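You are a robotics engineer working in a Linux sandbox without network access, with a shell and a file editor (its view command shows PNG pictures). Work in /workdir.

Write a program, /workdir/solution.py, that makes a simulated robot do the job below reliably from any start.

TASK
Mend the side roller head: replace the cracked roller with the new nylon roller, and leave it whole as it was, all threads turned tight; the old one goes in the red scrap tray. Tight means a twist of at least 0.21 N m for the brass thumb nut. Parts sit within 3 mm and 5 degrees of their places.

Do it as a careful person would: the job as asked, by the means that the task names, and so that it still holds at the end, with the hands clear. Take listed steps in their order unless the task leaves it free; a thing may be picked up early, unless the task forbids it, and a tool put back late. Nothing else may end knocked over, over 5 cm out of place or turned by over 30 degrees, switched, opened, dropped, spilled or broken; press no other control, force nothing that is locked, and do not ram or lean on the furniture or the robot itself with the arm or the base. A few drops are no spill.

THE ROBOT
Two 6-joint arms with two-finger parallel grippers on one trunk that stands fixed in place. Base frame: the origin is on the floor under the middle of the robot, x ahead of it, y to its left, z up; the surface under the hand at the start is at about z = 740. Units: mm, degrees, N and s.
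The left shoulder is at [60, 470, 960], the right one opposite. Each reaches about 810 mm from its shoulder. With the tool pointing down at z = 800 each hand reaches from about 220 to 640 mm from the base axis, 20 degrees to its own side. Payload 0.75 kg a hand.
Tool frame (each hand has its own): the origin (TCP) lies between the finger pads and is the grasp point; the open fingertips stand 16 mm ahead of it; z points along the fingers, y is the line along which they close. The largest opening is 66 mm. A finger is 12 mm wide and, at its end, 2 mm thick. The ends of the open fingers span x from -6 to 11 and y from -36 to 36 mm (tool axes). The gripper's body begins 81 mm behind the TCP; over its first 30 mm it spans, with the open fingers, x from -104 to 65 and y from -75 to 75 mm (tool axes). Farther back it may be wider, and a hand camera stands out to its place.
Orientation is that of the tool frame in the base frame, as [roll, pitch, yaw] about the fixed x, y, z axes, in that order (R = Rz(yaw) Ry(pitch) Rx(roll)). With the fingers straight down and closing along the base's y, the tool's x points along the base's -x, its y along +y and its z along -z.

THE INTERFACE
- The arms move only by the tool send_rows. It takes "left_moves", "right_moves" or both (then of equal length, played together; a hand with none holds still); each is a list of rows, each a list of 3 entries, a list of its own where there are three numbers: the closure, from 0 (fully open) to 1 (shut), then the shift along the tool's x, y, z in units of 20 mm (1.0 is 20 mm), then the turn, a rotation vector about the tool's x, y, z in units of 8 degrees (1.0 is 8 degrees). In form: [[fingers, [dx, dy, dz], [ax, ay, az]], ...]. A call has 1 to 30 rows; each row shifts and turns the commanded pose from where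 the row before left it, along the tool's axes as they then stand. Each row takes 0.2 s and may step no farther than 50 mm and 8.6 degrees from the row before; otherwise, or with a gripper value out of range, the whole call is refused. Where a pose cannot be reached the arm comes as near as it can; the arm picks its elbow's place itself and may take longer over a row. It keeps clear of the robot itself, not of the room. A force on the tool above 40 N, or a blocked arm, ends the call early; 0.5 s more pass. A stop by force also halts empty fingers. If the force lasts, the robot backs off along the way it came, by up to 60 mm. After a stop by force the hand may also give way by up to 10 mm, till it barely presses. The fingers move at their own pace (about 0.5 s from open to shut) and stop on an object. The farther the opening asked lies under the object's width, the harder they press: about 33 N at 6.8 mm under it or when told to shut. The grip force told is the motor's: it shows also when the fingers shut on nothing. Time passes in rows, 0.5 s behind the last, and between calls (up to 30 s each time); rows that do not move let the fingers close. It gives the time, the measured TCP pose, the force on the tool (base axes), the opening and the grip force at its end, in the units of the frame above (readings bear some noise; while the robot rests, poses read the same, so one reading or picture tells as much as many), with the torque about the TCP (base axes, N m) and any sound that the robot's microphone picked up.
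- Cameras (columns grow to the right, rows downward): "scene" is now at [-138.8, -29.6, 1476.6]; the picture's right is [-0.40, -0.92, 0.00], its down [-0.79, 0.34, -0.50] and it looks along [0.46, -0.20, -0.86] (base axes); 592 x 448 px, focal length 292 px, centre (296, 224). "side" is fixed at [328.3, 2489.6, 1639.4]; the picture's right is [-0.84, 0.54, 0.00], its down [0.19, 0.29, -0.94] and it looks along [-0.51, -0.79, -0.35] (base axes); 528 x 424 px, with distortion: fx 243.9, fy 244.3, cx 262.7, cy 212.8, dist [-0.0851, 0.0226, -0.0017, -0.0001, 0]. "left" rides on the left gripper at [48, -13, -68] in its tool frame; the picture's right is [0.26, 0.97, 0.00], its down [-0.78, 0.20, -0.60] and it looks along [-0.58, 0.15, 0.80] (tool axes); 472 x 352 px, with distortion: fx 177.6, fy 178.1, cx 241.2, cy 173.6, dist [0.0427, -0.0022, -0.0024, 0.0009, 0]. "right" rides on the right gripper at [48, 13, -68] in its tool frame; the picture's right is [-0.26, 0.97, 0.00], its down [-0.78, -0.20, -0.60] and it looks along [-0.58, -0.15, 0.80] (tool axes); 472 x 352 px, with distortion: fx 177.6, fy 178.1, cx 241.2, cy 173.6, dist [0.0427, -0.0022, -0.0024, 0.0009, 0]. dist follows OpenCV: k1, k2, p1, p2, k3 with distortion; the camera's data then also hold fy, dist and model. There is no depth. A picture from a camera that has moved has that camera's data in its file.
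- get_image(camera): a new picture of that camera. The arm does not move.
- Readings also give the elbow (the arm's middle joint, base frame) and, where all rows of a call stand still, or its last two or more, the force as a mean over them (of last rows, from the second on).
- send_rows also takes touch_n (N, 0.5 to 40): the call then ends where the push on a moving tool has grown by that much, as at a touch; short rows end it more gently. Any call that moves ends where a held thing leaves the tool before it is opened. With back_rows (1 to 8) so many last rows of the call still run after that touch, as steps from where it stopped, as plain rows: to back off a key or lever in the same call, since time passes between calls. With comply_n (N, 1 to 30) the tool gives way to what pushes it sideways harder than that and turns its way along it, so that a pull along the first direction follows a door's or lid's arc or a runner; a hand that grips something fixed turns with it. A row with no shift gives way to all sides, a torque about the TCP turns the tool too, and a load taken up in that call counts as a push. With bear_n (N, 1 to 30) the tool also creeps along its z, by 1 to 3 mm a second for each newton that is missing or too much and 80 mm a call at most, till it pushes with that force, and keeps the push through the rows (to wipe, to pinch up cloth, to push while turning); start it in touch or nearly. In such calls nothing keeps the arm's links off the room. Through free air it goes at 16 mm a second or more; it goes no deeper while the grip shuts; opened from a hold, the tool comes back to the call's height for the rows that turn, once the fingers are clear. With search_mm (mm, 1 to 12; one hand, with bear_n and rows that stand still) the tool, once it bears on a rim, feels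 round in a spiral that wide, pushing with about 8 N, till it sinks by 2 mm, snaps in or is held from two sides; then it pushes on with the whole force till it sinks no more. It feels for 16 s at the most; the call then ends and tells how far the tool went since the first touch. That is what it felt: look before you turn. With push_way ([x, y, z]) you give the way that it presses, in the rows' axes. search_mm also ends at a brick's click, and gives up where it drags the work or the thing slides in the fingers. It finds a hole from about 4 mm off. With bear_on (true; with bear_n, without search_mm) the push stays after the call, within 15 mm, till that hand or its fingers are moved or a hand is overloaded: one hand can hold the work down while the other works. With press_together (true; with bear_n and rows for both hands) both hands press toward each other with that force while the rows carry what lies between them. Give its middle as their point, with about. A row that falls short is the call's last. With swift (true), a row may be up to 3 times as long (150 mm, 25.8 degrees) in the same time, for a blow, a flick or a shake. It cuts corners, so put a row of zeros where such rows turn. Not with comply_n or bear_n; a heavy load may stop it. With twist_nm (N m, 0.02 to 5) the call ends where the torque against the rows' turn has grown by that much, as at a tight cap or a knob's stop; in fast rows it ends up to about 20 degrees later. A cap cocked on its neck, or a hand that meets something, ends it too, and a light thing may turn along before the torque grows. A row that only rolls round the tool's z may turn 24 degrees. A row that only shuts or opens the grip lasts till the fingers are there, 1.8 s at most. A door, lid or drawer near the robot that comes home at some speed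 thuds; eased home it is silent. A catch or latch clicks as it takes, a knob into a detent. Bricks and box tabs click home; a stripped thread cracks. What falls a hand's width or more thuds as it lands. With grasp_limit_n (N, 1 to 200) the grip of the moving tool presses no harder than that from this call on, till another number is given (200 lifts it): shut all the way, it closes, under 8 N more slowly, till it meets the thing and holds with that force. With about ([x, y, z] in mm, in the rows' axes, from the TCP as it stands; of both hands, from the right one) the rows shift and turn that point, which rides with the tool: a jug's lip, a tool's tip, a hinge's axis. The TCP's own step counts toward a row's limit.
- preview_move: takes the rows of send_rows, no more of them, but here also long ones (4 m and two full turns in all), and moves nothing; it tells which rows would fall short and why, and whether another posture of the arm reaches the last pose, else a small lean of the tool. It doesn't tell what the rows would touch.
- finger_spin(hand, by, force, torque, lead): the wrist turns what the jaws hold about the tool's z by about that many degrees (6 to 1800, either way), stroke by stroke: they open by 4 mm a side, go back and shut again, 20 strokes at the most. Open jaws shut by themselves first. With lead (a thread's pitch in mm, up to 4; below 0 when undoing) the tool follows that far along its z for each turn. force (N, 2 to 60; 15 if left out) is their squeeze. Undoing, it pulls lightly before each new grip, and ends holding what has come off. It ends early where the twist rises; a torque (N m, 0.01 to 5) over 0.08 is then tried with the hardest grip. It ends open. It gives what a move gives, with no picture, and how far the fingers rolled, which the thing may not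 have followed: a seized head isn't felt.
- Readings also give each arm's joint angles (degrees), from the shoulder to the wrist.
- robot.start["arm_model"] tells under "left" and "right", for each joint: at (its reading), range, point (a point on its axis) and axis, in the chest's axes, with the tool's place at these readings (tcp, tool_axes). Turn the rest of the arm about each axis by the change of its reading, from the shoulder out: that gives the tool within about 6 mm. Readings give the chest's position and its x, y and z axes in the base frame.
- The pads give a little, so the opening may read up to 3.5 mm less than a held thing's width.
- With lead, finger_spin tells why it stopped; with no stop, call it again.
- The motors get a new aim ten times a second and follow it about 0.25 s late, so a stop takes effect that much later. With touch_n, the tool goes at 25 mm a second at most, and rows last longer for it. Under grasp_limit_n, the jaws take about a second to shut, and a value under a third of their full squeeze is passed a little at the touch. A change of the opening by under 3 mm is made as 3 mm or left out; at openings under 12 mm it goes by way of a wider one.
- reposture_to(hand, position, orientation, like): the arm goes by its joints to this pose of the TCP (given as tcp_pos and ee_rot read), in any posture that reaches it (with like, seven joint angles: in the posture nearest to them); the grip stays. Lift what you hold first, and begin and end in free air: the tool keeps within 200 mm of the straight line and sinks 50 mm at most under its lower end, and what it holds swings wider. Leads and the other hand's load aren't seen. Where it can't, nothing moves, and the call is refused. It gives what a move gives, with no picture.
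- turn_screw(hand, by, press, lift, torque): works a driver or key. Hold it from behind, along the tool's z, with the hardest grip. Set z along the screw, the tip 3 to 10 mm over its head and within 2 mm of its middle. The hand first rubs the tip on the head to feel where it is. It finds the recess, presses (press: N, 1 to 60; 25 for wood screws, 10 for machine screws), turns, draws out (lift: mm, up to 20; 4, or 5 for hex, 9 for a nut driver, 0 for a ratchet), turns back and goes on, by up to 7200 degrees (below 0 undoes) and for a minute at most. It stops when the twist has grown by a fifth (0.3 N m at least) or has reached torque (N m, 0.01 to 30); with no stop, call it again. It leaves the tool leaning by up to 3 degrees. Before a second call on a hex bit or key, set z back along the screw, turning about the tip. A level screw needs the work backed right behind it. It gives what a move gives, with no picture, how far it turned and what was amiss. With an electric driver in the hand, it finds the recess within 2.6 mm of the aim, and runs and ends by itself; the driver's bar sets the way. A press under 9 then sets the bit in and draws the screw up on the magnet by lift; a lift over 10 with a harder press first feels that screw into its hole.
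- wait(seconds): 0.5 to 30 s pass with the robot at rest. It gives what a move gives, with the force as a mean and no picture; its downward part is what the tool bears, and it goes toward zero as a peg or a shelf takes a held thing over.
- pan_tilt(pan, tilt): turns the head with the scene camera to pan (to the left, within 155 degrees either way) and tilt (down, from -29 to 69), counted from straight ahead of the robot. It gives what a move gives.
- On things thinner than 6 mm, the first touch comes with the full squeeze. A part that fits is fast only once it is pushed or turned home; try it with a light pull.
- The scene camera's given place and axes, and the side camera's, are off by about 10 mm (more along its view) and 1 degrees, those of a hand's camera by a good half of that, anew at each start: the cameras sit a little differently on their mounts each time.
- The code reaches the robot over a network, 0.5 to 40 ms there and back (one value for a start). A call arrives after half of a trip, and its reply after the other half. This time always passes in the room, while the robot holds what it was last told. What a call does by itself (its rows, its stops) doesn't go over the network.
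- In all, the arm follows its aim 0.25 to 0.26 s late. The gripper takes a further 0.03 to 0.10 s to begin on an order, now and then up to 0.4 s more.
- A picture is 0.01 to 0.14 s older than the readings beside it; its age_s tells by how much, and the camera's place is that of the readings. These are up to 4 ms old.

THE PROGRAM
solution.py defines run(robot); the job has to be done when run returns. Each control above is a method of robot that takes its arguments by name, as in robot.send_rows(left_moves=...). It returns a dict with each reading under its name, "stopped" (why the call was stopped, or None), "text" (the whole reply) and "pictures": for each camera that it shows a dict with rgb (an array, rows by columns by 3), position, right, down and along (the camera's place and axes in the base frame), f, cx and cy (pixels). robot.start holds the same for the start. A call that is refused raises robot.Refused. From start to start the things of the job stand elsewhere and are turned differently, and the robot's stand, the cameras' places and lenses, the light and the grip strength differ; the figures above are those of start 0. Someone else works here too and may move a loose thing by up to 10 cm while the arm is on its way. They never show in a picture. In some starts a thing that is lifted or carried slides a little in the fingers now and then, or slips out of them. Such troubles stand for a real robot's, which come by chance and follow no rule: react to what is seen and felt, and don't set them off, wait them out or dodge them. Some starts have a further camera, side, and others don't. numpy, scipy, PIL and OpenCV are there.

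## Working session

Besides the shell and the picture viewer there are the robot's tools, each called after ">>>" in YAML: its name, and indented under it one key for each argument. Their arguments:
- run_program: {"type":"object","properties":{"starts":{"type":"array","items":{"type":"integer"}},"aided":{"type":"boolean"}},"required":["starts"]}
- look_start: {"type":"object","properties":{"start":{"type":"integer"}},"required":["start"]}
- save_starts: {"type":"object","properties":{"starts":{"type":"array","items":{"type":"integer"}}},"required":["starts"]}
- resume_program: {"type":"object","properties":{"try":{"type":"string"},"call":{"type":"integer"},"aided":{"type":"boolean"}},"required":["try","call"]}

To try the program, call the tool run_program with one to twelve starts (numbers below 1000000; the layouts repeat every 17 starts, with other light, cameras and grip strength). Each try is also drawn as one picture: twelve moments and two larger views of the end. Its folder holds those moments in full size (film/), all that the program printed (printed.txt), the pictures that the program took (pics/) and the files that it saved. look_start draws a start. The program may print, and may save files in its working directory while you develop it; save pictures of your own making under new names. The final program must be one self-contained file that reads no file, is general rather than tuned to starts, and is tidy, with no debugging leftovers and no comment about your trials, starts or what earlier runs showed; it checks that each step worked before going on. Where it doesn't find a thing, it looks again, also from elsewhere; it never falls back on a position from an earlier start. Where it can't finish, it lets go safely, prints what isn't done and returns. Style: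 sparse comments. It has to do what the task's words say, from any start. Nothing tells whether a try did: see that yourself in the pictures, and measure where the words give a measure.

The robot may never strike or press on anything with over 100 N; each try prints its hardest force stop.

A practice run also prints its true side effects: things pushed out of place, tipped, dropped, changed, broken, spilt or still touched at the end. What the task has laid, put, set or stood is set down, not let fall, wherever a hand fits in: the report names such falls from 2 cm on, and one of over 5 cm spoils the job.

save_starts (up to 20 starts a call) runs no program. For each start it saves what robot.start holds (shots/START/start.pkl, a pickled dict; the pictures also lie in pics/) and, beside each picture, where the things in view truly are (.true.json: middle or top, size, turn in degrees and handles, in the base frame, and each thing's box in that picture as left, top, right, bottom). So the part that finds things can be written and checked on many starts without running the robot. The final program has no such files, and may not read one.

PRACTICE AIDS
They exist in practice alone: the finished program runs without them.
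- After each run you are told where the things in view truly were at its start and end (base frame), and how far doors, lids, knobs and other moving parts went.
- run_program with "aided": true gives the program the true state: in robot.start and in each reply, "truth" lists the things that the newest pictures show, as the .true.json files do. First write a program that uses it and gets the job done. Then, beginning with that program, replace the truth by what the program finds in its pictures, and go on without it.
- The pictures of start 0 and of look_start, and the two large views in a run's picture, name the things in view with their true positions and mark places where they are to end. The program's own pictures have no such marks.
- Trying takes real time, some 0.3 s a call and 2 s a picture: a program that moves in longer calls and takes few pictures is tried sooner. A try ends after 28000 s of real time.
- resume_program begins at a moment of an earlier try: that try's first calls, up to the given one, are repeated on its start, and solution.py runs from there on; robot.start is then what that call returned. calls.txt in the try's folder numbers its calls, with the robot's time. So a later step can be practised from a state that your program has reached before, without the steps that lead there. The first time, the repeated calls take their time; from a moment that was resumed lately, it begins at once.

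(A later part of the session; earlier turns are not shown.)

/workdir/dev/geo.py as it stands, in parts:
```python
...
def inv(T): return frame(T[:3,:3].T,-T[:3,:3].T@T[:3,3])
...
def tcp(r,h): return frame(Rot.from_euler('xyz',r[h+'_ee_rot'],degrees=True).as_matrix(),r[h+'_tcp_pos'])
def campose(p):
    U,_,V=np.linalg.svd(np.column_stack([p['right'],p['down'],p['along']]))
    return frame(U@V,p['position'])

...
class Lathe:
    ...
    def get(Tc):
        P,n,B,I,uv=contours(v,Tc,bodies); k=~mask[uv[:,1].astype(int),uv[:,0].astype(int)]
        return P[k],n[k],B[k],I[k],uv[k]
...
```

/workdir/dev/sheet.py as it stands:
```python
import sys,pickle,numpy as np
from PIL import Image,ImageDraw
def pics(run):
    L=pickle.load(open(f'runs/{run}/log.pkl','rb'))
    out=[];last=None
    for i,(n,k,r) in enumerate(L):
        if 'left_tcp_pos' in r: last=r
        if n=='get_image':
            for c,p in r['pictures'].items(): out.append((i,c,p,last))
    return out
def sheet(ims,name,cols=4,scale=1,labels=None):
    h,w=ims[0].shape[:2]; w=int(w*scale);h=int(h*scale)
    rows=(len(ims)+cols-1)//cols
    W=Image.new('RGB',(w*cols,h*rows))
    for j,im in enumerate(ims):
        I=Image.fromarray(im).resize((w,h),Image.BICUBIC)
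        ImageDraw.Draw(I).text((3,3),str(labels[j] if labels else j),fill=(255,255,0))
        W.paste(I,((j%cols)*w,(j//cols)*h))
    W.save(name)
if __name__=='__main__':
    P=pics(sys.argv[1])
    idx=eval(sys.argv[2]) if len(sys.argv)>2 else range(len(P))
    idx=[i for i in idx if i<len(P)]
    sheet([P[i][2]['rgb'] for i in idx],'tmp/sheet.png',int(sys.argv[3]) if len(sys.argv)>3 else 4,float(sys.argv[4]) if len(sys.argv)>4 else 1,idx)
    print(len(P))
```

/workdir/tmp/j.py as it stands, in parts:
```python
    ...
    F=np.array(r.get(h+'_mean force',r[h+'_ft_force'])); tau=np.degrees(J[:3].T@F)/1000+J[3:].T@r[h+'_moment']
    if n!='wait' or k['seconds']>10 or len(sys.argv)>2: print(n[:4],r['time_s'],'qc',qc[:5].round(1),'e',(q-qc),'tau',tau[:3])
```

```bash
cd /workdir; sed -i "s/'e',(q-qc),'tau',tau\[:3\])/'e',(q-qc)[[1,2,4]],'raw',(q0-qc)[[1,2,4]],'tau',tau[1:3])/" tmp/j.py; python3 tmp/j.py runs/005_start0 1 | sed -n 2,36p
```

```text
send 4.9 qc [45.8 33.9 59.2  0.  86.9] e [-0.69  0.92 -0.09] raw [-0.68  0.91 -0.05] tau [0.28 1.24]
wait 5.9 qc [45.8 33.9 59.2  0.  86.9] e [-0.64  0.75 -0.04] raw [-0.58  0.71 -0.05] tau [0.66 1.54]
wait 8.4 qc [45.8 33.9 59.2  0.  86.9] e [-0.53  0.52  0.09] raw [-0.58  0.61  0.05] tau [0.58 1.41]
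wait 14.9 qc [45.8 33.9 59.2  0.  86.9] e [-0.5   0.42  0.01] raw [-0.48  0.41  0.05] tau [0.35 1.02]
wait 35.4 qc [45.8 33.9 59.2  0.  86.9] e [-0.35  0.23  0.12] raw [-0.28  0.21  0.15] tau [0.1  0.46]
send 36.3 qc [45.8 33.9 53.5  0.  92.7] e [-0.26  0.43  0.04] raw [-0.25  0.39  0.04] tau [0.44 1.28]
wait 37.3 qc [45.8 33.9 53.5  0.  92.7] e [-0.22  0.32  0.11] raw [-0.25  0.29  0.14] tau [0.77 1.43]
wait 39.8 qc [45.8 33.9 53.5  0.  92.7] e [-0.23  0.28  0.09] raw [-0.15  0.19  0.14] tau [0.52 1.2 ]
wait 46.3 qc [45.8 33.9 53.5  0.  92.7] e [-0.15  0.05  0.17] raw [-0.15 -0.01  0.24] tau [0.39 0.9 ]
wait 66.8 qc [45.8 33.9 53.5  0.  92.7] e [ 0.09 -0.32  0.38] raw [-0.05 -0.21  0.24] tau [0.11 0.37]
send 67.8 qc [45.8 33.9 59.2  0.  86.9] e [-0.11 -0.36  0.34] raw [-0.08 -0.49  0.45] tau [-1.01 -1.1 ]
wait 68.8 qc [45.8 33.9 59.2  0.  86.9] e [-0.14 -0.22  0.22] raw [-0.08 -0.29  0.35] tau [-0.56 -0.83]
wait 71.3 qc [45.8 33.9 59.2  0.  86.9] e [-0.06 -0.26  0.32] raw [-0.08 -0.29  0.25] tau [-0.54 -0.75]
wait 77.8 qc [45.8 33.9 59.2  0.  86.9] e [-0.09 -0.04  0.13] raw [-0.08 -0.09  0.25] tau [-0.29 -0.42]
wait 98.3 qc [45.8 33.9 59.2  0.  86.9] e [-0.08  0.11  0.11] raw [0.02 0.01 0.15] tau [-0.16 -0.14]
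send 101.8 qc [45.8 33.9 53.5  0.  92.7] e [0.02 0.24 0.03] raw [0.05 0.09 0.14] tau [1.49 1.66]
wait 102.8 qc [45.8 33.9 53.5  0.  92.7] e [0.06 0.15 0.08] raw [0.15 0.09 0.14] tau [0.78 1.35]
wait 105.3 qc [45.8 33.9 53.5  0.  92.7] e [ 0.12 -0.04  0.2 ] raw [ 0.15 -0.01  0.14] tau [0.61 1.16]
wait 111.8 qc [45.8 33.9 53.5  0.  92.7] e [ 0.09 -0.1   0.15] raw [ 0.15 -0.21  0.24] tau [0.37 0.79]
wait 132.3 qc [45.8 33.9 53.5  0.  92.7] e [ 0.19 -0.29  0.24] raw [ 0.25 -0.41  0.24] tau [0.16 0.37]
send 135.8 qc [45.8 33.9 59.2  0.  86.9] e [ 0.15 -0.68  0.39] raw [ 0.22 -0.79  0.45] tau [-0.9  -1.04]
wait 136.8 qc [45.8 33.9 59.2  0.  86.9] e [ 0.14 -0.6   0.32] raw [ 0.22 -0.69  0.45] tau [-0.56 -0.84]
wait 139.3 qc [45.8 33.9 59.2  0.  86.9] e [ 0.25 -0.73  0.49] raw [ 0.22 -0.69  0.45] tau [-0.47 -0.71]
wait 145.8 qc [45.8 33.9 59.2  0.  86.9] e [ 0.24 -0.51  0.41] raw [ 0.22 -0.49  0.35] tau [-0.32 -0.46]
wait 166.4 qc [45.8 33.9 59.2  0.  86.9] e [ 0.36 -0.55  0.47] raw [ 0.32 -0.39  0.35] tau [-0.17 -0.17]
send 168.1 qc [45.8 27.3 70.2  0.  82.5] e [ 1.36 -0.63  0.33] raw [ 1.38 -0.64  0.33] tau [ 0.07 -1.49]
wait 169.1 qc [45.8 27.3 70.2  0.  82.5] e [ 1.37 -0.62  0.38] raw [ 1.28 -0.54  0.33] tau [-0.18 -1.49]
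wait 171.6 qc [45.8 27.3 70.2  0.  82.5] e [ 1.2  -0.37  0.16] raw [ 1.28 -0.44  0.23] tau [-0.2  -1.37]
wait 178.1 qc [45.8 27.3 70.2  0.  82.5] e [ 1.07 -0.29  0.21] raw [ 1.08 -0.34  0.23] tau [-0.04 -1.06]
wait 198.6 qc [45.8 27.3 70.2  0.  82.5] e [ 0.78 -0.31  0.24] raw [ 0.68 -0.24  0.13] tau [ 0.08 -0.55]
send 200.3 qc [45.8 33.9 59.2  0.  86.9] e [-0.33  0.2   0.13] raw [-0.28  0.11  0.25] tau [0.47 1.4 ]
wait 201.3 qc [45.8 33.9 59.2  0.  86.9] e [-0.29  0.12  0.17] raw [-0.18  0.01  0.25] tau [0.57 1.51]
wait 203.8 qc [45.8 33.9 59.2  0.  86.9] e [-0.21 -0.07  0.27] raw [-0.18 -0.09  0.25] tau [0.5  1.39]
wait 210.3 qc [45.8 33.9 59.2  0.  86.9] e [-0.08 -0.3   0.38] raw [-0.08 -0.29  0.35] tau [0.28 0.95]
wait 230.8 qc [45.8 33.9 59.2  0.  86.9] e [ 0.09 -0.46  0.37] raw [ 0.12 -0.39  0.35] tau [0.1  0.45]
```

```bash
cd /workdir; python3 tmp/k2.py 2>&1 | sed -n 1,45p | cut -c1-200; python3 - <<'E'
import sys; sys.path.insert(0,'dev')
from geo import *; from sheet import *
P=pics('003_start12')
print({k:v for k,v in P[5][2].items() if k!='rgb'})
for s in (0,12,14):
  P=pics(f'003_start{s}')
  X=np.array([inv(tcp(p[3],p[1]))@campose(p[2]) for p in P[:18]]); print(X[:,:3,3].std(0), X[:4,:3,3])
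m,X=pickle.load(open('tmp/f1.pkl','rb')); print(m)
E
```

```text
left [[0.2556, -0.7758, -0.5768, 47.5629], [0.9668, 0.2049, 0.1528, -12.6512], [-0.0003, -0.5967, 0.8024, -68.1402], [0.0, 0.0, 0.0, 1.0]]
right [[-0.2564, -0.7756, -0.5768, 47.5196], [0.9666, -0.2059, -0.1527, 12.5956], [-0.0004, -0.5967, 0.8024, -67.8911], [0.0, 0.0, 0.0, 1.0]]
off global [0. 0. 0. 0. 0. 0.] res [0.79 1.66 0.38 0.21 0.19 0.07]
off+gauge global [-2.39  0.11 -1.73 -0.01 -0.24  0.1 ] res [0.31 0.59 0.4  0.12 0.19 0.07]
+grav global [-2.39  0.13 -1.42 -0.02 -0.24  0.1   0.02 -0.15  0.03  1.02] res [0.3  0.53 0.38 0.11 0.2  0.07]
[[ 0.85  0.79 -0.69 -2.83  1.05 -2.11]
 [-0.91 -0.2   0.6   2.32  0.22 -0.45]
 [-1.4  -0.67  1.22  3.7   0.31 -0.61]
 [-0.13  0.86 -0.91 -0.54  2.04  1.12]
 [ 0.31  1.89 -2.75 -2.66  4.01  0.15]
 [ 0.77  1.03 -0.94 -2.95  1.63  1.48]
 [-0.95  1.99 -3.09 -0.03  4.59  1.3 ]
 [ 0.39  0.6  -0.39 -1.68  1.12 -3.85]
 [-0.1   0.49 -0.21 -0.3   1.13  1.28]
 [-1.    0.55 -0.39  1.43  1.75  0.29]
 [ 2.83 -1.58  3.41 -4.26 -4.83 -1.04]
 [ 0.12  1.32 -1.69 -1.75  3.05  0.88]]
+base global [-2.29  0.16  0.15  0.03 -0.31  0.14  0.03 -0.11  0.09  0.61] res [0.33 0.24 0.28 0.08 0.15 0.06]
+own global [-2.37  0.17 -1.66  0.02 -0.25  0.14  0.02 -0.22  0.1   1.07] res [0.29 0.51 0.38 0.09 0.13 0.07]
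[[ 0.85  0.93 -0.55 -2.86  1.11 -2.04  0.06 -0.16 -0.33  0.05 -0.04  0.03]
 [-0.86 -0.13  0.59  2.21  0.51 -0.41  0.02 -0.15  1.07 -0.23 -0.01 -0.  ]
 [-1.34 -0.31  0.88  3.59  0.8  -0.5   0.06  0.52  0.13  0.29 -0.04  0.01]
 [-0.1   0.92 -0.78 -0.61  2.15  1.11  0.06 -0.11  0.42 -0.15  0.02  0.02]
 [ 0.3   2.03 -2.42 -2.66  3.87  0.18 -0.13 -0.16 -1.37  0.02 -0.02 -0.  ]
 [ 0.76  1.08 -0.76 -2.91  1.69  1.39  0.01 -0.04  0.28 -0.03 -0.07  0.02]
 [-0.93  2.24 -2.84 -0.1   4.45  1.35 -0.03  0.2  -1.92  0.1   0.07 -0.02]
 [ 0.39  0.64 -0.13 -1.71  1.12 -3.82 -0.13  0.17  0.01 -0.09  0.01 -0.06]
 [-0.04  0.71 -0.22 -0.43  1.3   1.38 -0.12  0.29 -0.31  0.15  0.06 -0.03]
 [-0.95  0.58 -0.3   1.33  1.91  0.33 -0.05 -0.32  0.85 -0.17  0.05  0.01]
 [ 2.82 -1.28  3.05 -4.3  -4.26 -0.98  0.37  0.04  0.8   0.25 -0.11  0.02]
 [ 0.19  1.36 -1.51 -1.87  3.1   0.93 -0.2  -0.28  0.31 -0.18  0.09  0.01]]
[(0, 'left'), (0, 'right'), (1, 'left'), (1, 'right'), (8, 'left'), (8, 'right'), (12, 'left'), (12, 'right'), (13, 'left'), (13, 'right'), (14, 'left'), (14, 'right')]
right 4 [ 0.15  0.77 -0.38 -0.08  0.01  0.01]
right 5 [ 0.11 -0.09 -0.14  0.03  0.07  0.02]
right 6 [-0.19  0.23  0.27 -0.06 -0.25  0.06]
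right 7 [-0.04  0.41 -0.25 -0.15 -0.1  -0.06]
right 8 [-0.37  0.33  0.29 -0.15 -0.23  0.04]
right 9 [ 0.25  0.02 -0.19  0.05  0.07 -0.  ]
right 10 [ 0.07 -0.17  0.11  0.09  0.06  0.02]
right 11 [-0.58 -0.25  0.31  0.12 -0.31 -0.01]
right 12 [ 0.07 -0.03 -0.29  0.06 -0.02 -0.09]
right 13 [-0.08  0.2   0.22 -0.13  0.02 -0.29]
right 14 [ 0.07 -0.07 -0.32 -0.03  0.19  0.03]
right 15 [ 0.18  0.24 -0.15 -0.11  0.12 -0.03]
right 16 [ 1.3  -1.36  0.83  0.08  0.58  0.17]
{'position': array([ 384.4, -142.8,  988.6]), 'right': array([0.25, 0.97, 0.  ]), 'down': array([ 0.77, -0.21,  0.6 ]), 'along': array([ 0.58, -0.15, -0.8 ]), 'f': 177.6, 'cx': 241.2, 'cy': 173.6, 'fy': 178.1, 'dist': array([ 0.04, -0.  , -0.  ,  0.  ,  0.  ]), 'model': 'radial', 'age_s': 0.046}
[0.14 0.16 0.12] [[ 47.39  12.57 -67.8 ]
 [ 47.63  12.49 -67.97]
 [ 47.61  12.49 -68.01]
 [ 47.51  12.39 -68.05]]
[0.15 0.15 0.13] [[ 47.73  12.74 -68.1 ]
 [ 47.39  12.48 -68.12]
 [ 47.47  12.48 -67.95]
 [ 47.53  12.58 -67.94]]
[0.16 0.14 0.14] [[ 47.37  12.54 -67.84]
 [ 47.56  12.59 -67.92]
 [ 47.47  12.61 -67.94]
 [ 47.61  12.69 -68.01]]
[-3.7  -0.07 -0.37  0.1   6.    1.99  0.2   0.43  6.    0.01]
```

```bash
mkdir -p /workdir/src && cd /workdir && cat > src/a_geo.py <<'E'
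"""Replace the cracked roller of the side roller head.

Units are mm and degrees. Places are kept in the head's frame: its origin lies on the bench under
the middle post, y runs along the row of posts, z points up. The arms read their own pose only
roughly, so each one keeps a model of its errors and corrects it from its hand camera.
"""
import cv2
import numpy as np
from scipy.ndimage import map_coordinates

UP = np.array([0., 0., 1.])
BENCH_Z = 740.


class Failed(Exception):
    """The job cannot go on."""


# ---------------------------------------------------------------- geometry

def rot(v):
    return cv2.Rodrigues(np.radians(np.array(v, float)))[0]


def rotvec(R):
    s = np.array([R[2, 1] - R[1, 2], R[0, 2] - R[2, 0], R[1, 0] - R[0, 1]]) / 2
    angle = np.arctan2(np.linalg.norm(s), (np.trace(R) - 1) / 2)
    return np.degrees(angle * unit(s) if angle < 3.1 else cv2.Rodrigues(R)[0].ravel())


def frame(R=np.eye(3), p=(0, 0, 0)):
    T = np.eye(4)
    T[:3, :3], T[:3, 3] = R, p
    return T


def shift(x=0., y=0., z=0.):
    return frame(p=(x, y, z))


def inv(T):
    return frame(T[:3, :3].T, -T[:3, :3].T @ T[:3, 3])


def apply(T, points):
    return np.asarray(points, float) @ T[:3, :3].T + T[:3, 3]


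def unit(v):
    return v / np.maximum(np.linalg.norm(v, axis=-1, keepdims=True), 1e-12)


def twist(x):
    return frame(rot(x[3:]), x[:3])


def untwist(T):
    return np.r_[T[:3, 3], rotvec(T[:3, :3])]


def turn_about(point, v):
    R = rot(v)
    return frame(R, point - R @ point)


def gap(A, B):
    """Shift and turn from pose A to pose B, in the axes that both are given in."""
    return np.r_[B[:3, 3] - A[:3, 3], rotvec(B[:3, :3] @ A[:3, :3].T)]


def nudge(T, d):
    return frame(rot(d[3:]) @ T[:3, :3], T[:3, 3] + d[:3])


def from_axes(axes, p):
    U, _, V = np.linalg.svd(np.array(axes, float).T)
    return frame(U @ V, p)


def tilt(T):
    return np.degrees(np.arccos(np.clip(T[2, 2], -1, 1)))


def spread(*sigmas):
    return np.diag(np.square(np.array(sigmas, float)))


# ---------------------------------------------------------------- shapes

class Box:
    def __init__(self, lo, hi):
        self.lo, self.hi = np.array(lo, float), np.array(hi, float)

    def outline(self, eye):
        """Points and tangents of the edges that face the eye."""
        points, tangents = [], []
        for a in range(3):
            b, c = (a + 1) % 3, (a + 2) % 3
            n = max(1, int((self.hi[a] - self.lo[a]) / 3))
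            for pb, sb in ((self.lo[b], -1), (self.hi[b], 1)):
                for pc, sc in ((self.lo[c], -1), (self.hi[c], 1)):
                    if (eye[b] - pb) * sb > 0 or (eye[c] - pc) * sc > 0:
                        p = np.empty((n, 3))
                        p[:, a] = self.lo[a] + (np.arange(n) + .5) / n * (self.hi[a] - self.lo[a])
                        p[:, b], p[:, c] = pb, pc
                        points.append(p)
                        tangents.append(np.tile(np.eye(3)[a], (n, 1)))
        return np.vstack(points), np.vstack(tangents)

    def hit(self, eye, rays, shrink):
        """Distance at which each ray enters the shape."""
        rays = np.where(abs(rays) < 1e-9, 1e-9, rays)
        a, b = (self.lo + shrink - eye) / rays, (self.hi - shrink - eye) / rays
        near, far = np.minimum(a, b).max(1), np.maximum(a, b).min(1)
        return np.where((near < far) & (near > 0), near, np.inf)


class Lathe:
    """A turned shape: its profile of (r, z) from the foot up, and the circles that show as edges."""

    def __init__(self, profile, circles):
        self.profile, self.circles = np.array(profile, float), circles
        self.bands = [(a, b) for a, b in zip(self.profile, self.profile[1:]) if b[1] > a[1]]

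    def outline(self, eye):
        parts = []
        for r, z in self.circles:
            parts.append(self.circle(r, z))
        for (a, b), (c, d) in zip(self.bands, self.bands[1:]):
            if np.allclose(b, c) and tuple(b) not in self.circles:
                p, t = self.circle(*b)
                out = unit(p * [1, 1, 0])
                faces = [((out * e[1] - UP * e[0]) * (eye - p)).sum(1) > 0 for e in (b - a, d - c)]
                parts.append((p[faces[0] != faces[1]], t[faces[0] != faces[1]]))
        far, bearing = np.hypot(eye[0], eye[1]), np.arctan2(eye[1], eye[0])
        for a, b in self.bands:
            e = unit(b - a)
            cos = (e[1] * a[0] - e[0] * (a[1] - eye[2])) / (e[1] * far + 1e-9)
            if abs(cos) < 1:
                n = max(1, int(np.linalg.norm(b - a) / 2))
                r, z = (a + (np.arange(n)[:, None] + .5) / n * (b - a)).T
                for angle in (bearing + np.arccos(cos), bearing - np.arccos(cos)):
                    out = np.array([np.cos(angle), np.sin(angle), 0])
                    parts.append((r[:, None] * out + z[:, None] * UP, np.tile(e[0] * out + e[1] * UP, (n, 1))))
        return np.vstack([p for p, _ in parts]), np.vstack([t for _, t in parts])

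    @staticmethod
    def circle(r, z):
        a = np.linspace(0, 2 * np.pi, int(np.clip(np.pi * r, 20, 72)), endpoint=False)
        return np.c_[r * np.cos(a), r * np.sin(a), z + 0 * a], np.c_[-np.sin(a), np.cos(a), 0 * a]

    def hit(self, eye, rays, shrink):
        best = np.full(len(rays), np.inf)
        dz = np.where(abs(rays[:, 2]) < 1e-6, 1e-6, rays[:, 2])
        for a, b in self.bands:
            k = (b[0] - a[0]) / (b[1] - a[1])
            r = a[0] - shrink + k * (eye[2] - a[1])
            ends = [(z - eye[2]) / dz for z in (a[1] + shrink * (k == 0), b[1] - shrink * (k == 0))]
            t0, t1 = np.minimum(*ends), np.maximum(*ends)
            A = rays[:, 0] ** 2 + rays[:, 1] ** 2 - (k * dz) ** 2 + 1e-12
            B = rays[:, :2] @ eye[:2] - r * k * dz
            C = eye[:2] @ eye[:2] - r * r
            root = (-B - np.sqrt(np.maximum(B * B - A * C, 0))) / A
            through_wall = np.where((B * B > A * C) & (root >= t0) & (root <= t1), root, np.inf)
            t = np.where(A * t0 * t0 + 2 * B * t0 + C < 0, t0, through_wall)
            best = np.minimum(best, np.where(t > 0, t, np.inf))
        return best


POSTS = (-85., 0., 85.)
BASE = Box((-42, -130, 0), (42, 130, 16))
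BAR = Box((-14, -110, 0), (14, 110, 12))
NUT = Lathe([(7, 0), (7, 5), (14.8, 5), (14.8, 16)], [(14.8, 5), (14.8, 16), (3.5, 16)])
STEEL = Lathe([(19.2, 0), (19.2, 16), (22.9, 16), (22.9, 28)], [(19.2, 0), (22.9, 16), (22.9, 28)])
NYLON = Lathe([(28, 0), (28, 12), (26.9, 15), (24.4, 20), (21.8, 25), (20.6, 30), (20, 35), (19.6, 40)],
              [(28, 0), (19.6, 40)])
E
cat > src/b_see.py <<'E'


# ---------------------------------------------------------------- pictures

def finger_edges(width):
    """The straight edges of both fingers in the tool frame: [finger, edge, end, xyz]."""
    inner, outer = np.array([-1.65, -.07, 16]), np.array([8.05, 1.99, 16])
    a, b = np.array([-.372, .103, -1]), np.array([.197, .433, -1])
    edges = np.array([(inner + 45 * a, inner + 1.5 * a), ((-.2, -.06, 16), (6.6, 0, 16)),
                      (outer + 1.5 * b, outer + 22 * b)]) + [0, width / 2, 0]
    return np.array([edges * [1, -1, 1], edges])


class View:
    def __init__(self, picture, width):
        self.rgb, self.width = picture['rgb'], width
        self.read = from_axes([picture[k] for k in ('right', 'down', 'along')], picture['position'])
        self.focal = np.array([picture['f'], picture.get('fy', picture['f'])])
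        self.centre = np.array([picture['cx'], picture['cy']])
        self.lens = np.array(picture.get('dist', np.zeros(5)), float)
        self.image = cv2.GaussianBlur(self.rgb.astype(np.float32), (0, 0), .7)
        self.size = np.array(self.rgb.shape[1::-1])
        self.hidden = np.zeros(self.rgb.shape[:2], bool)

    def distort(self, x):
        k1, k2, p1, p2, k3 = self.lens
        a, b = x[..., 0], x[..., 1]
        r2 = np.minimum(a * a + b * b, 6)
        g = 1 + r2 * (k1 + r2 * (k2 + r2 * k3))
        return np.stack([a * g + 2 * p1 * a * b + p2 * (r2 + 2 * a * a),
                         b * g + 2 * p2 * a * b + p1 * (r2 + 2 * b * b)], -1)

    def pixels(self, points):
        return self.distort(points[..., :2] / np.maximum(points[..., 2:], 1e-3)) * self.focal + self.centre

    def rays(self, uv):
        x = goal = (np.asarray(uv, float) - self.centre) / self.focal
        for _ in range(8):
            x = x + goal - self.distort(x)
        return unit(np.concatenate([x, np.ones_like(x[..., :1])], -1))

    def colours(self, uv):
        return np.stack([map_coordinates(self.image[..., c], [uv[..., 1], uv[..., 0]], order=1, mode='nearest')
                         for c in range(3)], -1)

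    def index(self, uv):
        u = np.clip(np.round(uv), 0, self.size - 1).astype(int)
        return u[..., 1], u[..., 0]

    def shows(self, uv):
        return ((uv > 3) & (uv < self.size - 4)).all(-1) & ~self.hidden[self.index(uv)]

    def hide_fingers(self, mount):
        mask = np.zeros(self.hidden.shape, np.uint8)
        t = np.linspace(0, 1, 20)[:, None]
        for side, ((a1, a0), _, (b0, b1)) in zip((-1, 1), finger_edges(self.width)):
            rim = np.vstack([b0 + (2.6 - 2.675 * t) * (b1 - b0), a0 + (1.735 * t - .035) * (a1 - a0)])
            uv = self.pixels(apply(inv(mount), rim))
            far = [uv[-1] + 3 * (uv[-1] - uv[-6]), [uv[0, 0] + side * 900, 1500], uv[0] + 8 * (uv[0] - uv[6])]
            cv2.fillPoly(mask, [np.clip(np.vstack([uv, far]), -5000, 5000).round().astype(np.int32)], 1)
        self.hidden = cv2.dilate(mask, np.ones((7, 7), np.uint8)) > 0

    def edges_near(self, uv, normals, reach):
        """Offset along each normal to the likeliest edge, and that edge's strength."""
        s = np.arange(-reach - 1.5, reach + 1.51, .5)
        line = self.colours(uv[:, None] + s[:, None] * normals[:, None])
        d, s = np.linalg.norm(line[:, 2:] - line[:, :-2], axis=2), s[2:-2]
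        peaks = (d[:, 1:-1] >= d[:, :-2]) & (d[:, 1:-1] > d[:, 2:])
        score = np.where(peaks, np.sqrt(d[:, 1:-1]) * np.exp(-.5 * (s / reach) ** 2), 0)
        i, j = np.arange(len(uv)), score.argmax(1)
        a, b, c = d[i, j], d[i, j + 1], d[i, j + 2]
        fine = .25 * np.clip((a - c) / np.minimum(a - 2 * b + c, -1e-6), -1, 1)
        return s[j] + fine, np.where(peaks.any(1), b, 0)

    def best_slide(self, uv, normals, reach):
        """The shift of an outline, in pixels, that lays it best on the picture's edges."""
        soft = cv2.GaussianBlur(self.image, (0, 0), 1.2)
        gx, gy = cv2.Sobel(soft, -1, 1, 0) / 8, cv2.Sobel(soft, -1, 0, 1) / 8
        steps = np.arange(-reach, reach + 1, 2)
        slides = np.stack(np.meshgrid(steps, steps), -1).reshape(-1, 2)
        keep = slice(None, None, 1 + len(uv) // 250)
        at, nx, ny = self.index(uv[keep] + slides[:, None]), normals[keep, :1], normals[keep, 1:]
        across = np.linalg.norm(gx[at] * nx + gy[at] * ny, axis=2)
        along = np.linalg.norm(gx[at] * ny - gy[at] * nx, axis=2)
        return slides[(np.clip(across - along, 0, 5) * ~self.hidden[at]).mean(1).argmax()]


def outline(view, T, bodies, covers=()):
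    """Visible edge points of the bodies (shape, pose), with their pixels and normals in the picture.

    T is the bodies' frame as the camera has it; covers (shape, pose in the camera) only hide."""
    placed = [(shape, T @ pose) for shape, pose in bodies]
    lines = [(shape.outline(inv(pose)[:3, 3]), pose) for shape, pose in placed]
    points = np.vstack([apply(pose, p) for (p, _), pose in lines])
    tangents = np.vstack([t @ pose[:3, :3].T for (_, t), pose in lines])
    keep = (points[:, 2] > .45 * np.linalg.norm(points, axis=1)) & view.shows(view.pixels(points))
    points, tangents = points[keep], tangents[keep]
    keep = ~covered(points, placed + list(covers))
    points, tangents = points[keep], tangents[keep]
    uv = view.pixels(points)
    t = unit(view.pixels(points + .05 * tangents) - uv)
    return apply(inv(T), points), uv, np.c_[-t[:, 1], t[:, 0]]


def covered(points, placed):
    far, hidden = np.linalg.norm(points, axis=1), np.zeros(len(points), bool)
    for shape, pose in placed:
        hidden |= shape.hit(inv(pose)[:3, 3], unit(points) @ pose[:3, :3], .3) < far - .3
    return hidden


def slopes(view, T, points, normals):
    """How far each edge point moves along its normal for a unit twist of its frame."""
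    uv = view.pixels(apply(T, points))
    return np.stack([((view.pixels(apply(T @ twist(d), points)) - uv) * normals).sum(1) * 100
                     for d in np.eye(6) / 100], 1)


class Fit:
    """A pose fitted to a picture's edges, from a guess T whose own twist has covariance cov."""

    def __init__(self, view, T, cov, bodies, covers=(), slide=0, reaches=(6, 4, 3, 2, 2)):
        self.x, self.T, self.cov, self.quality, self.count = np.zeros(6), T, cov, 0., 0
        prior = np.linalg.inv(cov)
        for reach in ((0,) if slide else ()) + reaches:
            points, uv, normals = outline(view, self.T, bodies, covers)
            if len(uv) < 25:
                self.quality = 0.
                return
            if reach:
                offset, strength = view.edges_near(uv, normals, reach)
            else:
                offset, strength = normals @ view.best_slide(uv, normals, slide), np.full(len(uv), 15.)
            J, step, scale = slopes(view, self.T, points, normals), np.zeros(6), reach or 6
            for n in range(8):
                miss = (offset - J @ step) / (scale / (4 if n > 1 else 2)) if reach else 0
                weight = np.clip(strength / 15, 0, 1) / (1 + miss ** 2) ** 2 / (scale / 2) ** 2
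                info = J.T @ (J * weight[:, None]) + prior
                step = np.linalg.solve(info, J.T @ (weight * offset) - prior @ self.x)
            self.T = self.T @ twist(step)
            self.x = untwist(inv(T) @ self.T)
        self.cov, self.count = np.linalg.inv(info), len(uv)
        self.uv, self.agrees = uv, (abs(offset - J @ step) < .8) & (strength > 5)
        self.quality = self.agrees.mean()
        self.surprise = np.sqrt(self.x @ prior @ self.x)


def find_mount(views, given):
    """The camera's true pose in the tool frame, from the dark fingers at several openings."""
    t = np.linspace(0, 1, 25)[:, None, None, None]

    def edge_points(view, mount):
        edges = finger_edges(view.width)
        points = edges[:, :, 0] + t * (edges[:, :, 1] - edges[:, :, 0])
        uv = view.pixels(apply(inv(mount), points))
        d = unit(uv[-1] - uv[0]) * [[[1]], [[-1]]]
        normals = np.broadcast_to(np.stack([-d[..., 1], d[..., 0]], -1), uv.shape)
        keep = view.shows(uv)
        keep[np.arange(25) % 4 > 0, :, 1] = False
        return points[keep], uv[keep], normals[keep]

    grid = np.mgrid[-12:12.1:1.2, -12:12.1:1.2, -18:22:2.5].reshape(3, -1).T
    score = 0
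    for view in views:
        points, _, normals = edge_points(view, given)
        uv = view.pixels(apply(inv(given), points) - grid[:, None])
        light = np.log(view.image.mean(2) + 15)
        score += np.clip(light[view.index(uv + 3 * normals)] - light[view.index(uv - 3 * normals)], 0, .5).mean(1)
    mount = given @ frame(p=grid[score.argmax()])
    for reach in (6, 4, 3, 2, 2):
        J, offset, strength = [], [], []
        for view in views:
            points, uv, normals = edge_points(view, mount)
            o, s = view.edges_near(uv, normals, reach)
            at = uv + o[:, None] * normals
            outward = view.colours(at + 1.5 * normals).sum(1) > view.colours(at - 1.5 * normals).sum(1)
            J.append(slopes(view, inv(mount), points, normals))
            offset.append(o)
            strength.append(s * outward)
        J, offset, strength, step = np.vstack(J), np.concatenate(offset), np.concatenate(strength), np.zeros(6)
        for _ in range(10):
            weight = np.clip(strength / 25, 0, 1) / (1 + ((offset - J @ step) / (reach / 4)) ** 2) ** 2
            step = np.linalg.solve(J.T @ (J * weight[:, None]) + .05 * np.eye(6), J.T @ (weight * offset))
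        mount = inv(twist(step)) @ mount
    return twist([0, .15, 0, 0, -.25, .12]) @ mount, np.mean((abs(offset - J @ step) < .5) & (strength > 5))
E
cat > tmp/t1.py <<'E'
import sys,time,pickle; sys.path.insert(0,'dev')
exec(open('src/a_geo.py').read()+open('src/b_see.py').read())
from sheet import pics
import geo
np.set_printoptions(precision=2,suppress=True,linewidth=200)
m,XX=pickle.load(open('tmp/f1.pkl','rb'))
for s in (0,1,8,12,13,14):
    P=pics(f'003_start{s}')
    for h,o in (('right',0),('left',18)):
        X0=inv(geo.tcp(P[o][3],h))@geo.campose(P[o][2]); ref=shift(2.05)@XX[s,h]
        for idx in ((0,1,2,3),(0,3),(0,2,3)):
            t=time.time(); X,q=find_mount([View(P[o+i][2],P[o+i][3][h+'_width']) for i in idx],X0)
            print(s,h,idx,untwist(X@inv(ref)),round(q,2),round(time.time()-t,2))
E
python3 tmp/t1.py
```

```text
0 right (0, 1, 2, 3) [ 0.01  0.16 -0.04  0.01 -0.32  0.14] 0.99 0.57
0 right (0, 3) [ 0.01  0.15 -0.02 -0.01 -0.34  0.12] 1.0 0.29
0 right (0, 2, 3) [ 0.02  0.16 -0.03  0.01 -0.33  0.14] 1.0 0.39
0 left (0, 1, 2, 3) [ 0.03  0.14 -0.07 -0.01 -0.28  0.11] 1.0 0.44
0 left (0, 3) [ 0.04  0.15 -0.08  0.02 -0.23  0.14] 1.0 0.26
0 left (0, 2, 3) [ 0.03  0.15 -0.07  0.   -0.26  0.12] 1.0 0.32
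1 right (0, 1, 2, 3) [ 0.01  0.17 -0.04  0.04 -0.33  0.14] 0.98 0.55
1 right (0, 3) [ 0.    0.14 -0.01  0.   -0.32  0.11] 0.99 0.26
1 right (0, 2, 3) [ 0.03  0.17 -0.06  0.04 -0.33  0.14] 0.99 0.44
1 left (0, 1, 2, 3) [ 0.05  0.14 -0.11 -0.   -0.33  0.11] 1.0 0.58
1 left (0, 3) [ 0.04  0.15 -0.12  0.03 -0.35  0.16] 1.0 0.28
1 left (0, 2, 3) [ 0.07  0.15 -0.15  0.01 -0.33  0.13] 1.0 0.42
8 right (0, 1, 2, 3) [ 0.02  0.16 -0.04  0.01 -0.29  0.14] 0.99 0.48
8 right (0, 3) [-0.01  0.12  0.06 -0.07 -0.3   0.09] 1.0 0.24
8 right (0, 2, 3) [ 0.01  0.15  0.02 -0.02 -0.29  0.13] 0.99 0.37
8 left (0, 1, 2, 3) [ 0.04  0.14 -0.08 -0.01 -0.31  0.08] 0.99 0.49
8 left (0, 3) [ 0.01  0.15 -0.01  0.03 -0.36  0.15] 1.0 0.26
8 left (0, 2, 3) [ 0.03  0.15 -0.05  0.01 -0.31  0.12] 0.99 0.4
12 right (0, 1, 2, 3) [ 0.02  0.17 -0.05  0.04 -0.28  0.16] 0.98 0.57
12 right (0, 3) [ 0.05  0.14 -0.09 -0.08 -0.29  0.09] 0.99 0.28
12 right (0, 2, 3) [ 0.03  0.15 -0.05 -0.   -0.28  0.13] 0.98 0.37
12 left (0, 1, 2, 3) [ 0.02  0.14 -0.05 -0.02 -0.31  0.1 ] 0.98 0.55
12 left (0, 3) [ 0.02  0.16 -0.02  0.01 -0.33  0.14] 0.98 0.27
12 left (0, 2, 3) [ 0.02  0.15 -0.03 -0.   -0.3   0.12] 0.97 0.41
13 right (0, 1, 2, 3) [ 0.01  0.18 -0.02  0.09 -0.31  0.17] 0.99 0.55
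13 right (0, 3) [-0.04  0.17  0.14  0.06 -0.32  0.17] 0.97 0.27
13 right (0, 2, 3) [-0.03  0.17  0.09  0.06 -0.32  0.16] 0.98 0.41
13 left (0, 1, 2, 3) [ 0.02  0.13 -0.06 -0.03 -0.31  0.09] 0.99 0.49
13 left (0, 3) [-0.03  0.12  0.1  -0.04 -0.32  0.09] 0.99 0.2
13 left (0, 2, 3) [-0.02  0.14  0.05 -0.02 -0.3   0.1 ] 0.99 0.34
14 right (0, 1, 2, 3) [ 0.02  0.16 -0.05  0.02 -0.31  0.14] 0.96 0.55
14 right (0, 3) [-0.02  0.13  0.02 -0.01 -0.33  0.1 ] 0.95 0.27
14 right (0, 2, 3) [-0.01  0.15  0.03  0.03 -0.33  0.13] 0.96 0.41
14 left (0, 1, 2, 3) [ 0.04  0.14 -0.08 -0.01 -0.29  0.1 ] 0.99 0.53
14 left (0, 3) [ 0.01  0.16 -0.01  0.02 -0.31  0.14] 0.99 0.27
14 left (0, 2, 3) [ 0.01  0.16 -0.01 -0.   -0.3   0.12] 0.99 0.4
```

```bash
cd /workdir && cat > src/c_arm.py <<'E'


# ---------------------------------------------------------------- arms

JOINTS = [0, 1, 3, 4, 5, 6]
FRICTION = np.array([.06, .7, .55, .08, .08, .08])
OFFSETS = (1.2, 1.5, 2.5, 3, 3, 2)
WOBBLE = (.7, .7, .7, .2, .2, .15)
SPAN = 583.


class Arm:
    """One arm. Poses that go in and out are those of the true tool, in the head's frame."""

    def __init__(self, robot, side):
        self.robot, self.side = robot, side
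        start, model = robot.start, robot.start['arm_model'][side]
        self.chest = from_axes(start['chest axes'], start['chest position'])
        self.axes = unit(np.array(model['axis'])[JOINTS])
        self.points, self.zero, self.limits = (np.array(model[k])[JOINTS] for k in ('point', 'at', 'range'))
        self.tool = from_axes(model['tool_axes'], model['tcp'])
        self.closure, self.lag, self.friction = 0., np.zeros(6), FRICTION.copy()
        self.head, self.errors = shift(z=BENCH_Z), np.zeros(12)
        self.cov = spread(*OFFSETS, *WOBBLE, 1e-3, 1e-3, 3, .3, .3, 1e-3)
        self.note(start)
        self.seen_at = self.q
        self.given = self.mount = inv(self.kinematics(self.q)[0]) @ View(start['pictures'][side], 0).read

    def note(self, reply):
        self.reply, side = reply, self.side
        r, p, y = reply[side + '_ee_rot']
        read = frame(rot([0, 0, y]) @ rot([0, p, 0]) @ rot([r, 0, 0]), reply[side + '_tcp_pos'])
        self.q = self.solve(read, np.array(reply[side + '_joint angles'])[JOINTS])
        self.width = reply[side + '_width']

    def kinematics(self, q):
        T, axes, points = self.chest, [], []
        for axis, point, angle in zip(self.axes, self.points, q - self.zero):
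            axes.append(T[:3, :3] @ axis)
            points.append(apply(T, point))
            T = T @ turn_about(point, axis * angle)
        T, axes = T @ self.tool, np.array(axes)
        return T, np.vstack([np.radians(np.cross(axes, T[:3, 3] - points)).T, axes.T])

    def solve(self, goal, q):
        for _ in range(30):
            T, J = self.kinematics(q)
            d = gap(T, goal)
            if abs(d).max() < .005:
                break
            step = np.linalg.solve(J.T @ J + 1e-4 * np.eye(6), J.T @ d)
            q = q + step / max(1, abs(step).max() / 15)
        return q

    def pose(self, q=None, errors=None):
        errors = self.errors if errors is None else errors
        return inv(self.head) @ nudge(self.kinematics((self.q if q is None else q) + errors[:6])[0], errors[6:])

    def joints(self, pose, near):
        q = self.solve(nudge(self.head @ pose, -self.errors[6:]), near + self.errors[:6]) - self.errors[:6]
        inside = (q > self.limits[:, 0]).all() and (q < self.limits[:, 1]).all()
        if not inside or abs(gap(self.pose(q), pose)).max() > .5:
            raise Failed(f'the {self.side} arm does not reach {pose[:3, 3].round()}')
        return q

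    def shoulder(self):
        return apply(inv(self.head) @ self.chest, self.points[1])

    def stretch(self, pose):
        wrist = apply(inv(self.tool), self.points[4])
        return np.linalg.norm(apply(pose, wrist) - self.shoulder())

    # ---- seeing

    def look(self):
        view = View(self.robot.get_image(camera=self.side)['pictures'][self.side], self.width)
        view.q = self.q = self.solve(view.read @ inv(self.given), self.q)
        view.hide_fingers(self.mount)
        return view

    def camera(self, view, errors=None):
        return self.pose(view.q, errors) @ self.mount

    def expect(self, view):
        """Let the local part of the error model fade; give the head's pose in the camera and its slopes."""
        keep = np.exp(-np.linalg.norm((view.q - self.seen_at) / (12, 12, 20, 30, 30, 80)))
        fade = np.r_[np.ones(6), np.full(6, keep), np.ones(6)]
        self.errors, self.cov, self.seen_at = self.errors * fade[:12], self.cov * np.outer(fade, fade), view.q
        self.cov[6:12, 6:12] += spread(*WOBBLE) * (1 - keep ** 2 * .9)
        camera = self.camera(view)
        A = [untwist(camera @ inv(self.camera(view, self.errors + d))) * 100 for d in np.eye(12) / 100]
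        return inv(camera), np.c_[np.array(A).T, np.eye(6)]

    def learn(self, fit, A):
        S = A @ self.cov @ A.T
        gain = self.cov @ A.T @ np.linalg.inv(S)
        step = gain @ fit.x
        self.errors, self.head = self.errors + step[:12], self.head @ twist(step[12:])
        self.cov = self.cov - gain @ (S - fit.cov) @ gain.T

    # ---- moving

    def call(self, name, **arguments):
        self.note(getattr(self.robot, name)(**arguments))
        return self.reply

    def follow(self, poses, rest=0, contact=False, **options):
        """Run through the poses, one a row, leading each joint by its friction. True if stopped early."""
        q, lag, rows, start = self.q, self.lag, [], self.q + self.lag
        aim = self.kinematics(start)[0]
        for pose in poses:
            before, q = q, self.joints(pose, q)
            lag = np.clip(lag + (q - before) * 12, -self.friction, self.friction)
            before, aim = aim, self.kinematics(q + lag)[0]
            d = untwist(inv(before) @ aim)
            n = int(max(np.linalg.norm(d[:3]) / 49, np.linalg.norm(d[3:]) / 8.5)) + 1
            rows += [[self.closure, (d[:3] @ rot(d[3:] * i / n) / n / 20).tolist(), (d[3:] / n / 8).tolist()]
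                     for i in range(n)]
        rows += [[self.closure, [0, 0, 0], [0, 0, 0]]] * rest
        for i in range(0, len(rows), 30):
            reply = self.call('send_rows', **{self.side + '_moves': rows[i:i + 30]}, **options)
            if reply['stopped'] or any(key.startswith('stopped in') for key in reply):
                self.lag = np.zeros(6)
                return True
        self.lag = q + lag - self.q
        if not contact:
            self.lag = np.where(abs(q + lag - start) > 3 * self.friction, lag,
                                np.clip(self.lag, -self.friction, self.friction))
        return False

    def line(self, goal, step=25., start=None):
        start = self.pose() if start is None else start
        d = gap(start, goal)
        n = int(max(np.linalg.norm(d[:3]) / step, np.linalg.norm(d[3:]) / 7)) + 1
        return [nudge(start, d * (i + 1) / n) for i in range(n)]

    def go(self, *goals, step=25., **options):
        poses = [self.pose()]
        for goal in goals:
            poses += self.line(goal, step, poses[-1])
        return self.follow(poses[1:], **options)

    def settle(self, goal, across=.4, height=1., tries=10):
        """Correct until the fingertips are where the goal has them."""
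        for _ in range(tries):
            d = gap(self.pose() @ shift(z=16), goal @ shift(z=16))
            if np.hypot(*d[:2]) < across and abs(d[2]) < height and np.linalg.norm(d[3:]) < .3 + across:
                return True
            self.go(goal)
        return False

    def grip(self, width, force=None):
        self.closure = float(np.clip(1 - width / 66, 0, 1))
        options = {'grasp_limit_n': force} if force else {}
        self.call('send_rows', **{self.side + '_moves': [[self.closure, [0, 0, 0], [0, 0, 0]]] * 2}, **options)
        return self.width
E
cat > dev/harness.py <<'E'


# ================= development harness =================
import sys, time, pickle, traceback
np.set_printoptions(precision=2, suppress=True, linewidth=220)
LOG = []
T0 = time.time()


class Proxy:
    def __init__(s, robot):
        s._r = robot; s.start = robot.start; s.Refused = robot.Refused; s.n = 0; s.t = robot.start.get('time_s', 0); s.truth = None
        LOG.append(('start', {}, robot.start))

    def __getattr__(s, name):
        def f(**k):
            r = getattr(s._r, name)(**k); s.n += 1; s.t = r.get('time_s', s.t); s.truth = r.get('truth') or s.truth
            LOG.append((name, k, r)); return r
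        return f


def dump(view, name, uv=None, agrees=None, scale=2):
    img = cv2.resize(view.rgb, None, fx=scale, fy=scale, interpolation=cv2.INTER_CUBIC)
    if uv is not None:
        for i, (u, v) in enumerate(uv):
            ok = agrees is None or agrees[i]
            cv2.circle(img, (int(round((u + .5) * scale - .5)), int(round((v + .5) * scale - .5))), 1, (0, 255, 0) if ok else (255, 0, 0), -1)
    cv2.imwrite(name + '.jpg', img[..., ::-1])


def say(*a):
    print(f'[{ROBOT.n} t={ROBOT.t:.0f} r={time.time() - T0:.0f}]', *a, flush=True)


def wrap(robot, body):
    global ROBOT
    ROBOT = Proxy(robot); old = sys.stdout; sys.stdout = open('out.txt', 'w')
    try:
        body(ROBOT)
    except Exception:
        traceback.print_exc(file=sys.stdout); print(traceback.format_exc()[-300:], file=old)
    finally:
        sys.stdout.flush(); sys.stdout = old
        pickle.dump(LOG, open('log.pkl', 'wb'))
E
cat > dev/e1.py <<'E'


def head_bodies(nuts=(0,2),bar=True):
    b=[(BASE,shift())]+[(NYLON,shift(0,y,24)) for y in POSTS]+[(STEEL,shift(0,y,64)) for y in POSTS]
    if bar: b.append((BAR,shift(z=93)))
    return b+[(NUT,shift(0,POSTS[i],105)) for i in nuts]
def stance(arm,p,lean=0,yaw=0):
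    u=unit((np.array(p)-arm.shoulder())*[1,1,0]); R=np.column_stack([-u,np.cross(UP,u),-UP])
    return frame(rot([0,0,yaw])@rot(-lean*R[:,1])@R,p)
def see(arm,bodies,slide=10,tag=''):
    v=arm.look(); T,A=arm.expect(v); f=Fit(v,T,A@arm.cov@A.T,bodies,slide=slide)
    say('see',tag,'q',round(f.quality,2),f.count,'x',f.x,'sur',round(f.surprise,1)); dump(v,f'v{ROBOT.n:03d}',f.uv,f.agrees)
    if f.quality>.5: arm.learn(f,A)
    return v,f
def verbose(arm):
    go=arm.go
    def g(*a,**k):
        r=go(*a,**k); say('  go',a[-1][:3,3],'err',gap(a[-1],arm.pose()),'F',arm.reply[arm.side+'_ft_force'],'STOP' if r else ''); return r
    arm.go=g
def body(robot):
    R,L=Arm(robot,'right'),Arm(robot,'left'); verbose(R)
    L.go(stance(L,[250,330,260]))
    R.go(frame(stance(R,[400,-470,0],15)[:3,:3],[360,-150,260]))
    R.grip(18); v1=R.look(); R.grip(66); v0=R.look()
    R.mount,q=find_mount([v0,v1],R.given); say('mount',untwist(inv(R.given)@R.mount),q)
    c=[t['centre'] for t in robot.truth if t['name']=='cracked roller'][0] if isinstance(robot.truth,list) else [t['centre'] for t in robot.truth['things'] if t['name']=='cracked roller'][0]
    R.head=shift(c[0],c[1],740)
    see(R,head_bodies(),30); see(R,head_bodies(),10)
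    for lean,yaw,z in((0,0,170),(0,60,150),(0,-60,150),(0,0,150)):
        G=stance(R,[0,-85,z],lean,yaw); R.go(G); R.settle(G,1,2); see(R,head_bodies())
    R.grip(42); G=stance(R,[0,-85,135]); R.go(G); R.settle(G); see(R,head_bodies())
    G=stance(R,[0,-85,105+7+16]); R.go(G,step=4); R.settle(G); see(R,head_bodies())
    pickle.dump({k:v for k,v in R.__dict__.items() if k not in('robot','go')},open('R.pkl','wb')); say('checkpoint')
    R.grip(0,15); say('grip',R.width,R.reply['right_gripper_force'],gap(G,R.pose())); see(R,head_bodies())
    for i in range(4):
        r=R.call('finger_spin',hand='right',by=-360,lead=-1.0)
        say({k:v for k,v in r.items() if k not in robot.start and k!='truth'},R.width,gap(G,R.pose())); say(r['text'][:300]); see(R,head_bodies((2,)))
        say([t for t in (robot.truth if isinstance(robot.truth,list) else robot.truth['things']) if 'brass' in t['name']])
        if R.width<33: break
def run(robot): wrap(robot,body)
E
cat src/a_geo.py src/b_see.py src/c_arm.py dev/harness.py dev/e1.py > solution.py
```

```text
(no output)
```

>>> run_program:
  starts: [0]
  aided: true

```text
start 0: the program ran to its end; ended at 92 s after 54 calls; force stops 0; side effects: former bar is still touched; former nut is still touched; picture: runs/006_start0/film.png
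truly, at the start (base frame, mm): nylon roller middle [450.0, 65.0, 784.0], turned -90.0 degrees; steel roller middle [450.0, 65.0, 818.0], turned -90.0 degrees; nylon roller middle [344.0, 52.0, 760.0], turned 110.0 degrees; steel roller middle [450.0, -20.0, 818.0], turned -90.0 degrees; nylon roller middle [450.0, -105.0, 784.0], turned -90.0 degrees; steel roller middle [450.0, -105.0, 818.0], turned -90.0 degrees; tie bar middle [450.0, -20.0, 839.0], turned -90.0 degrees; brass thumb nut middle [450.0, 65.0, 853.0], turned -90.0 degrees; brass thumb nut middle [450.0, -105.0, 853.0], turned -90.0 degrees; cracked roller middle [450.0, -20.0, 784.0], turned -90.0 degrees; former scrap top [465.0, -295.0, 744.0], turned -90.0 degrees; red scrap tray middle [465.0, -295.0, 755.0], turned -90.0 degrees; roller leaflet middle [774.0, -105.0, 873.0], turned -80.0 degrees
truly, at the end (base frame, mm): nylon roller middle [450.0, 65.0, 784.0], turned -90.0 degrees; steel roller middle [450.0, 65.0, 818.0], turned -90.0 degrees; nylon roller middle [344.0, 52.0, 760.0], turned 110.0 degrees; steel roller middle [450.0, -20.0, 818.0], turned -90.0 degrees; nylon roller middle [450.0, -105.0, 784.0], turned -90.0 degrees; steel roller middle [450.0, -105.0, 818.0], turned -90.0 degrees; tie bar middle [450.0, -20.0, 839.0], turned -90.0 degrees; brass thumb nut middle [450.0, 65.0, 853.0], turned -90.0 degrees; brass thumb nut middle [450.0, -105.0, 853.0], turned 60.0 degrees; cracked roller middle [450.0, -20.0, 784.0], turned -90.0 degrees; former scrap top [465.0, -295.0, 744.0], turned -90.0 degrees; red scrap tray middle [465.0, -295.0, 755.0], turned -90.0 degrees; hose spigot middle [433.0, 386.0, 765.0], turned -90.0 degrees; roller leaflet middle [774.0, -105.0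, 873.0], turned -80.0 degrees; drain plug middle [443.0, 458.0, 765.0], turned -90.0 degrees; black thumb nut middle [510.0, 386.0, 756.0], turned 90.0 degrees
solution.py:344: RuntimeWarning: Mean of empty slice.
  score += np.clip(light[view.index(uv + 3 * normals)] - light[view.index(uv - 3 * normals)], 0, .5).mean(1)
  ret = um.true_divide(
```

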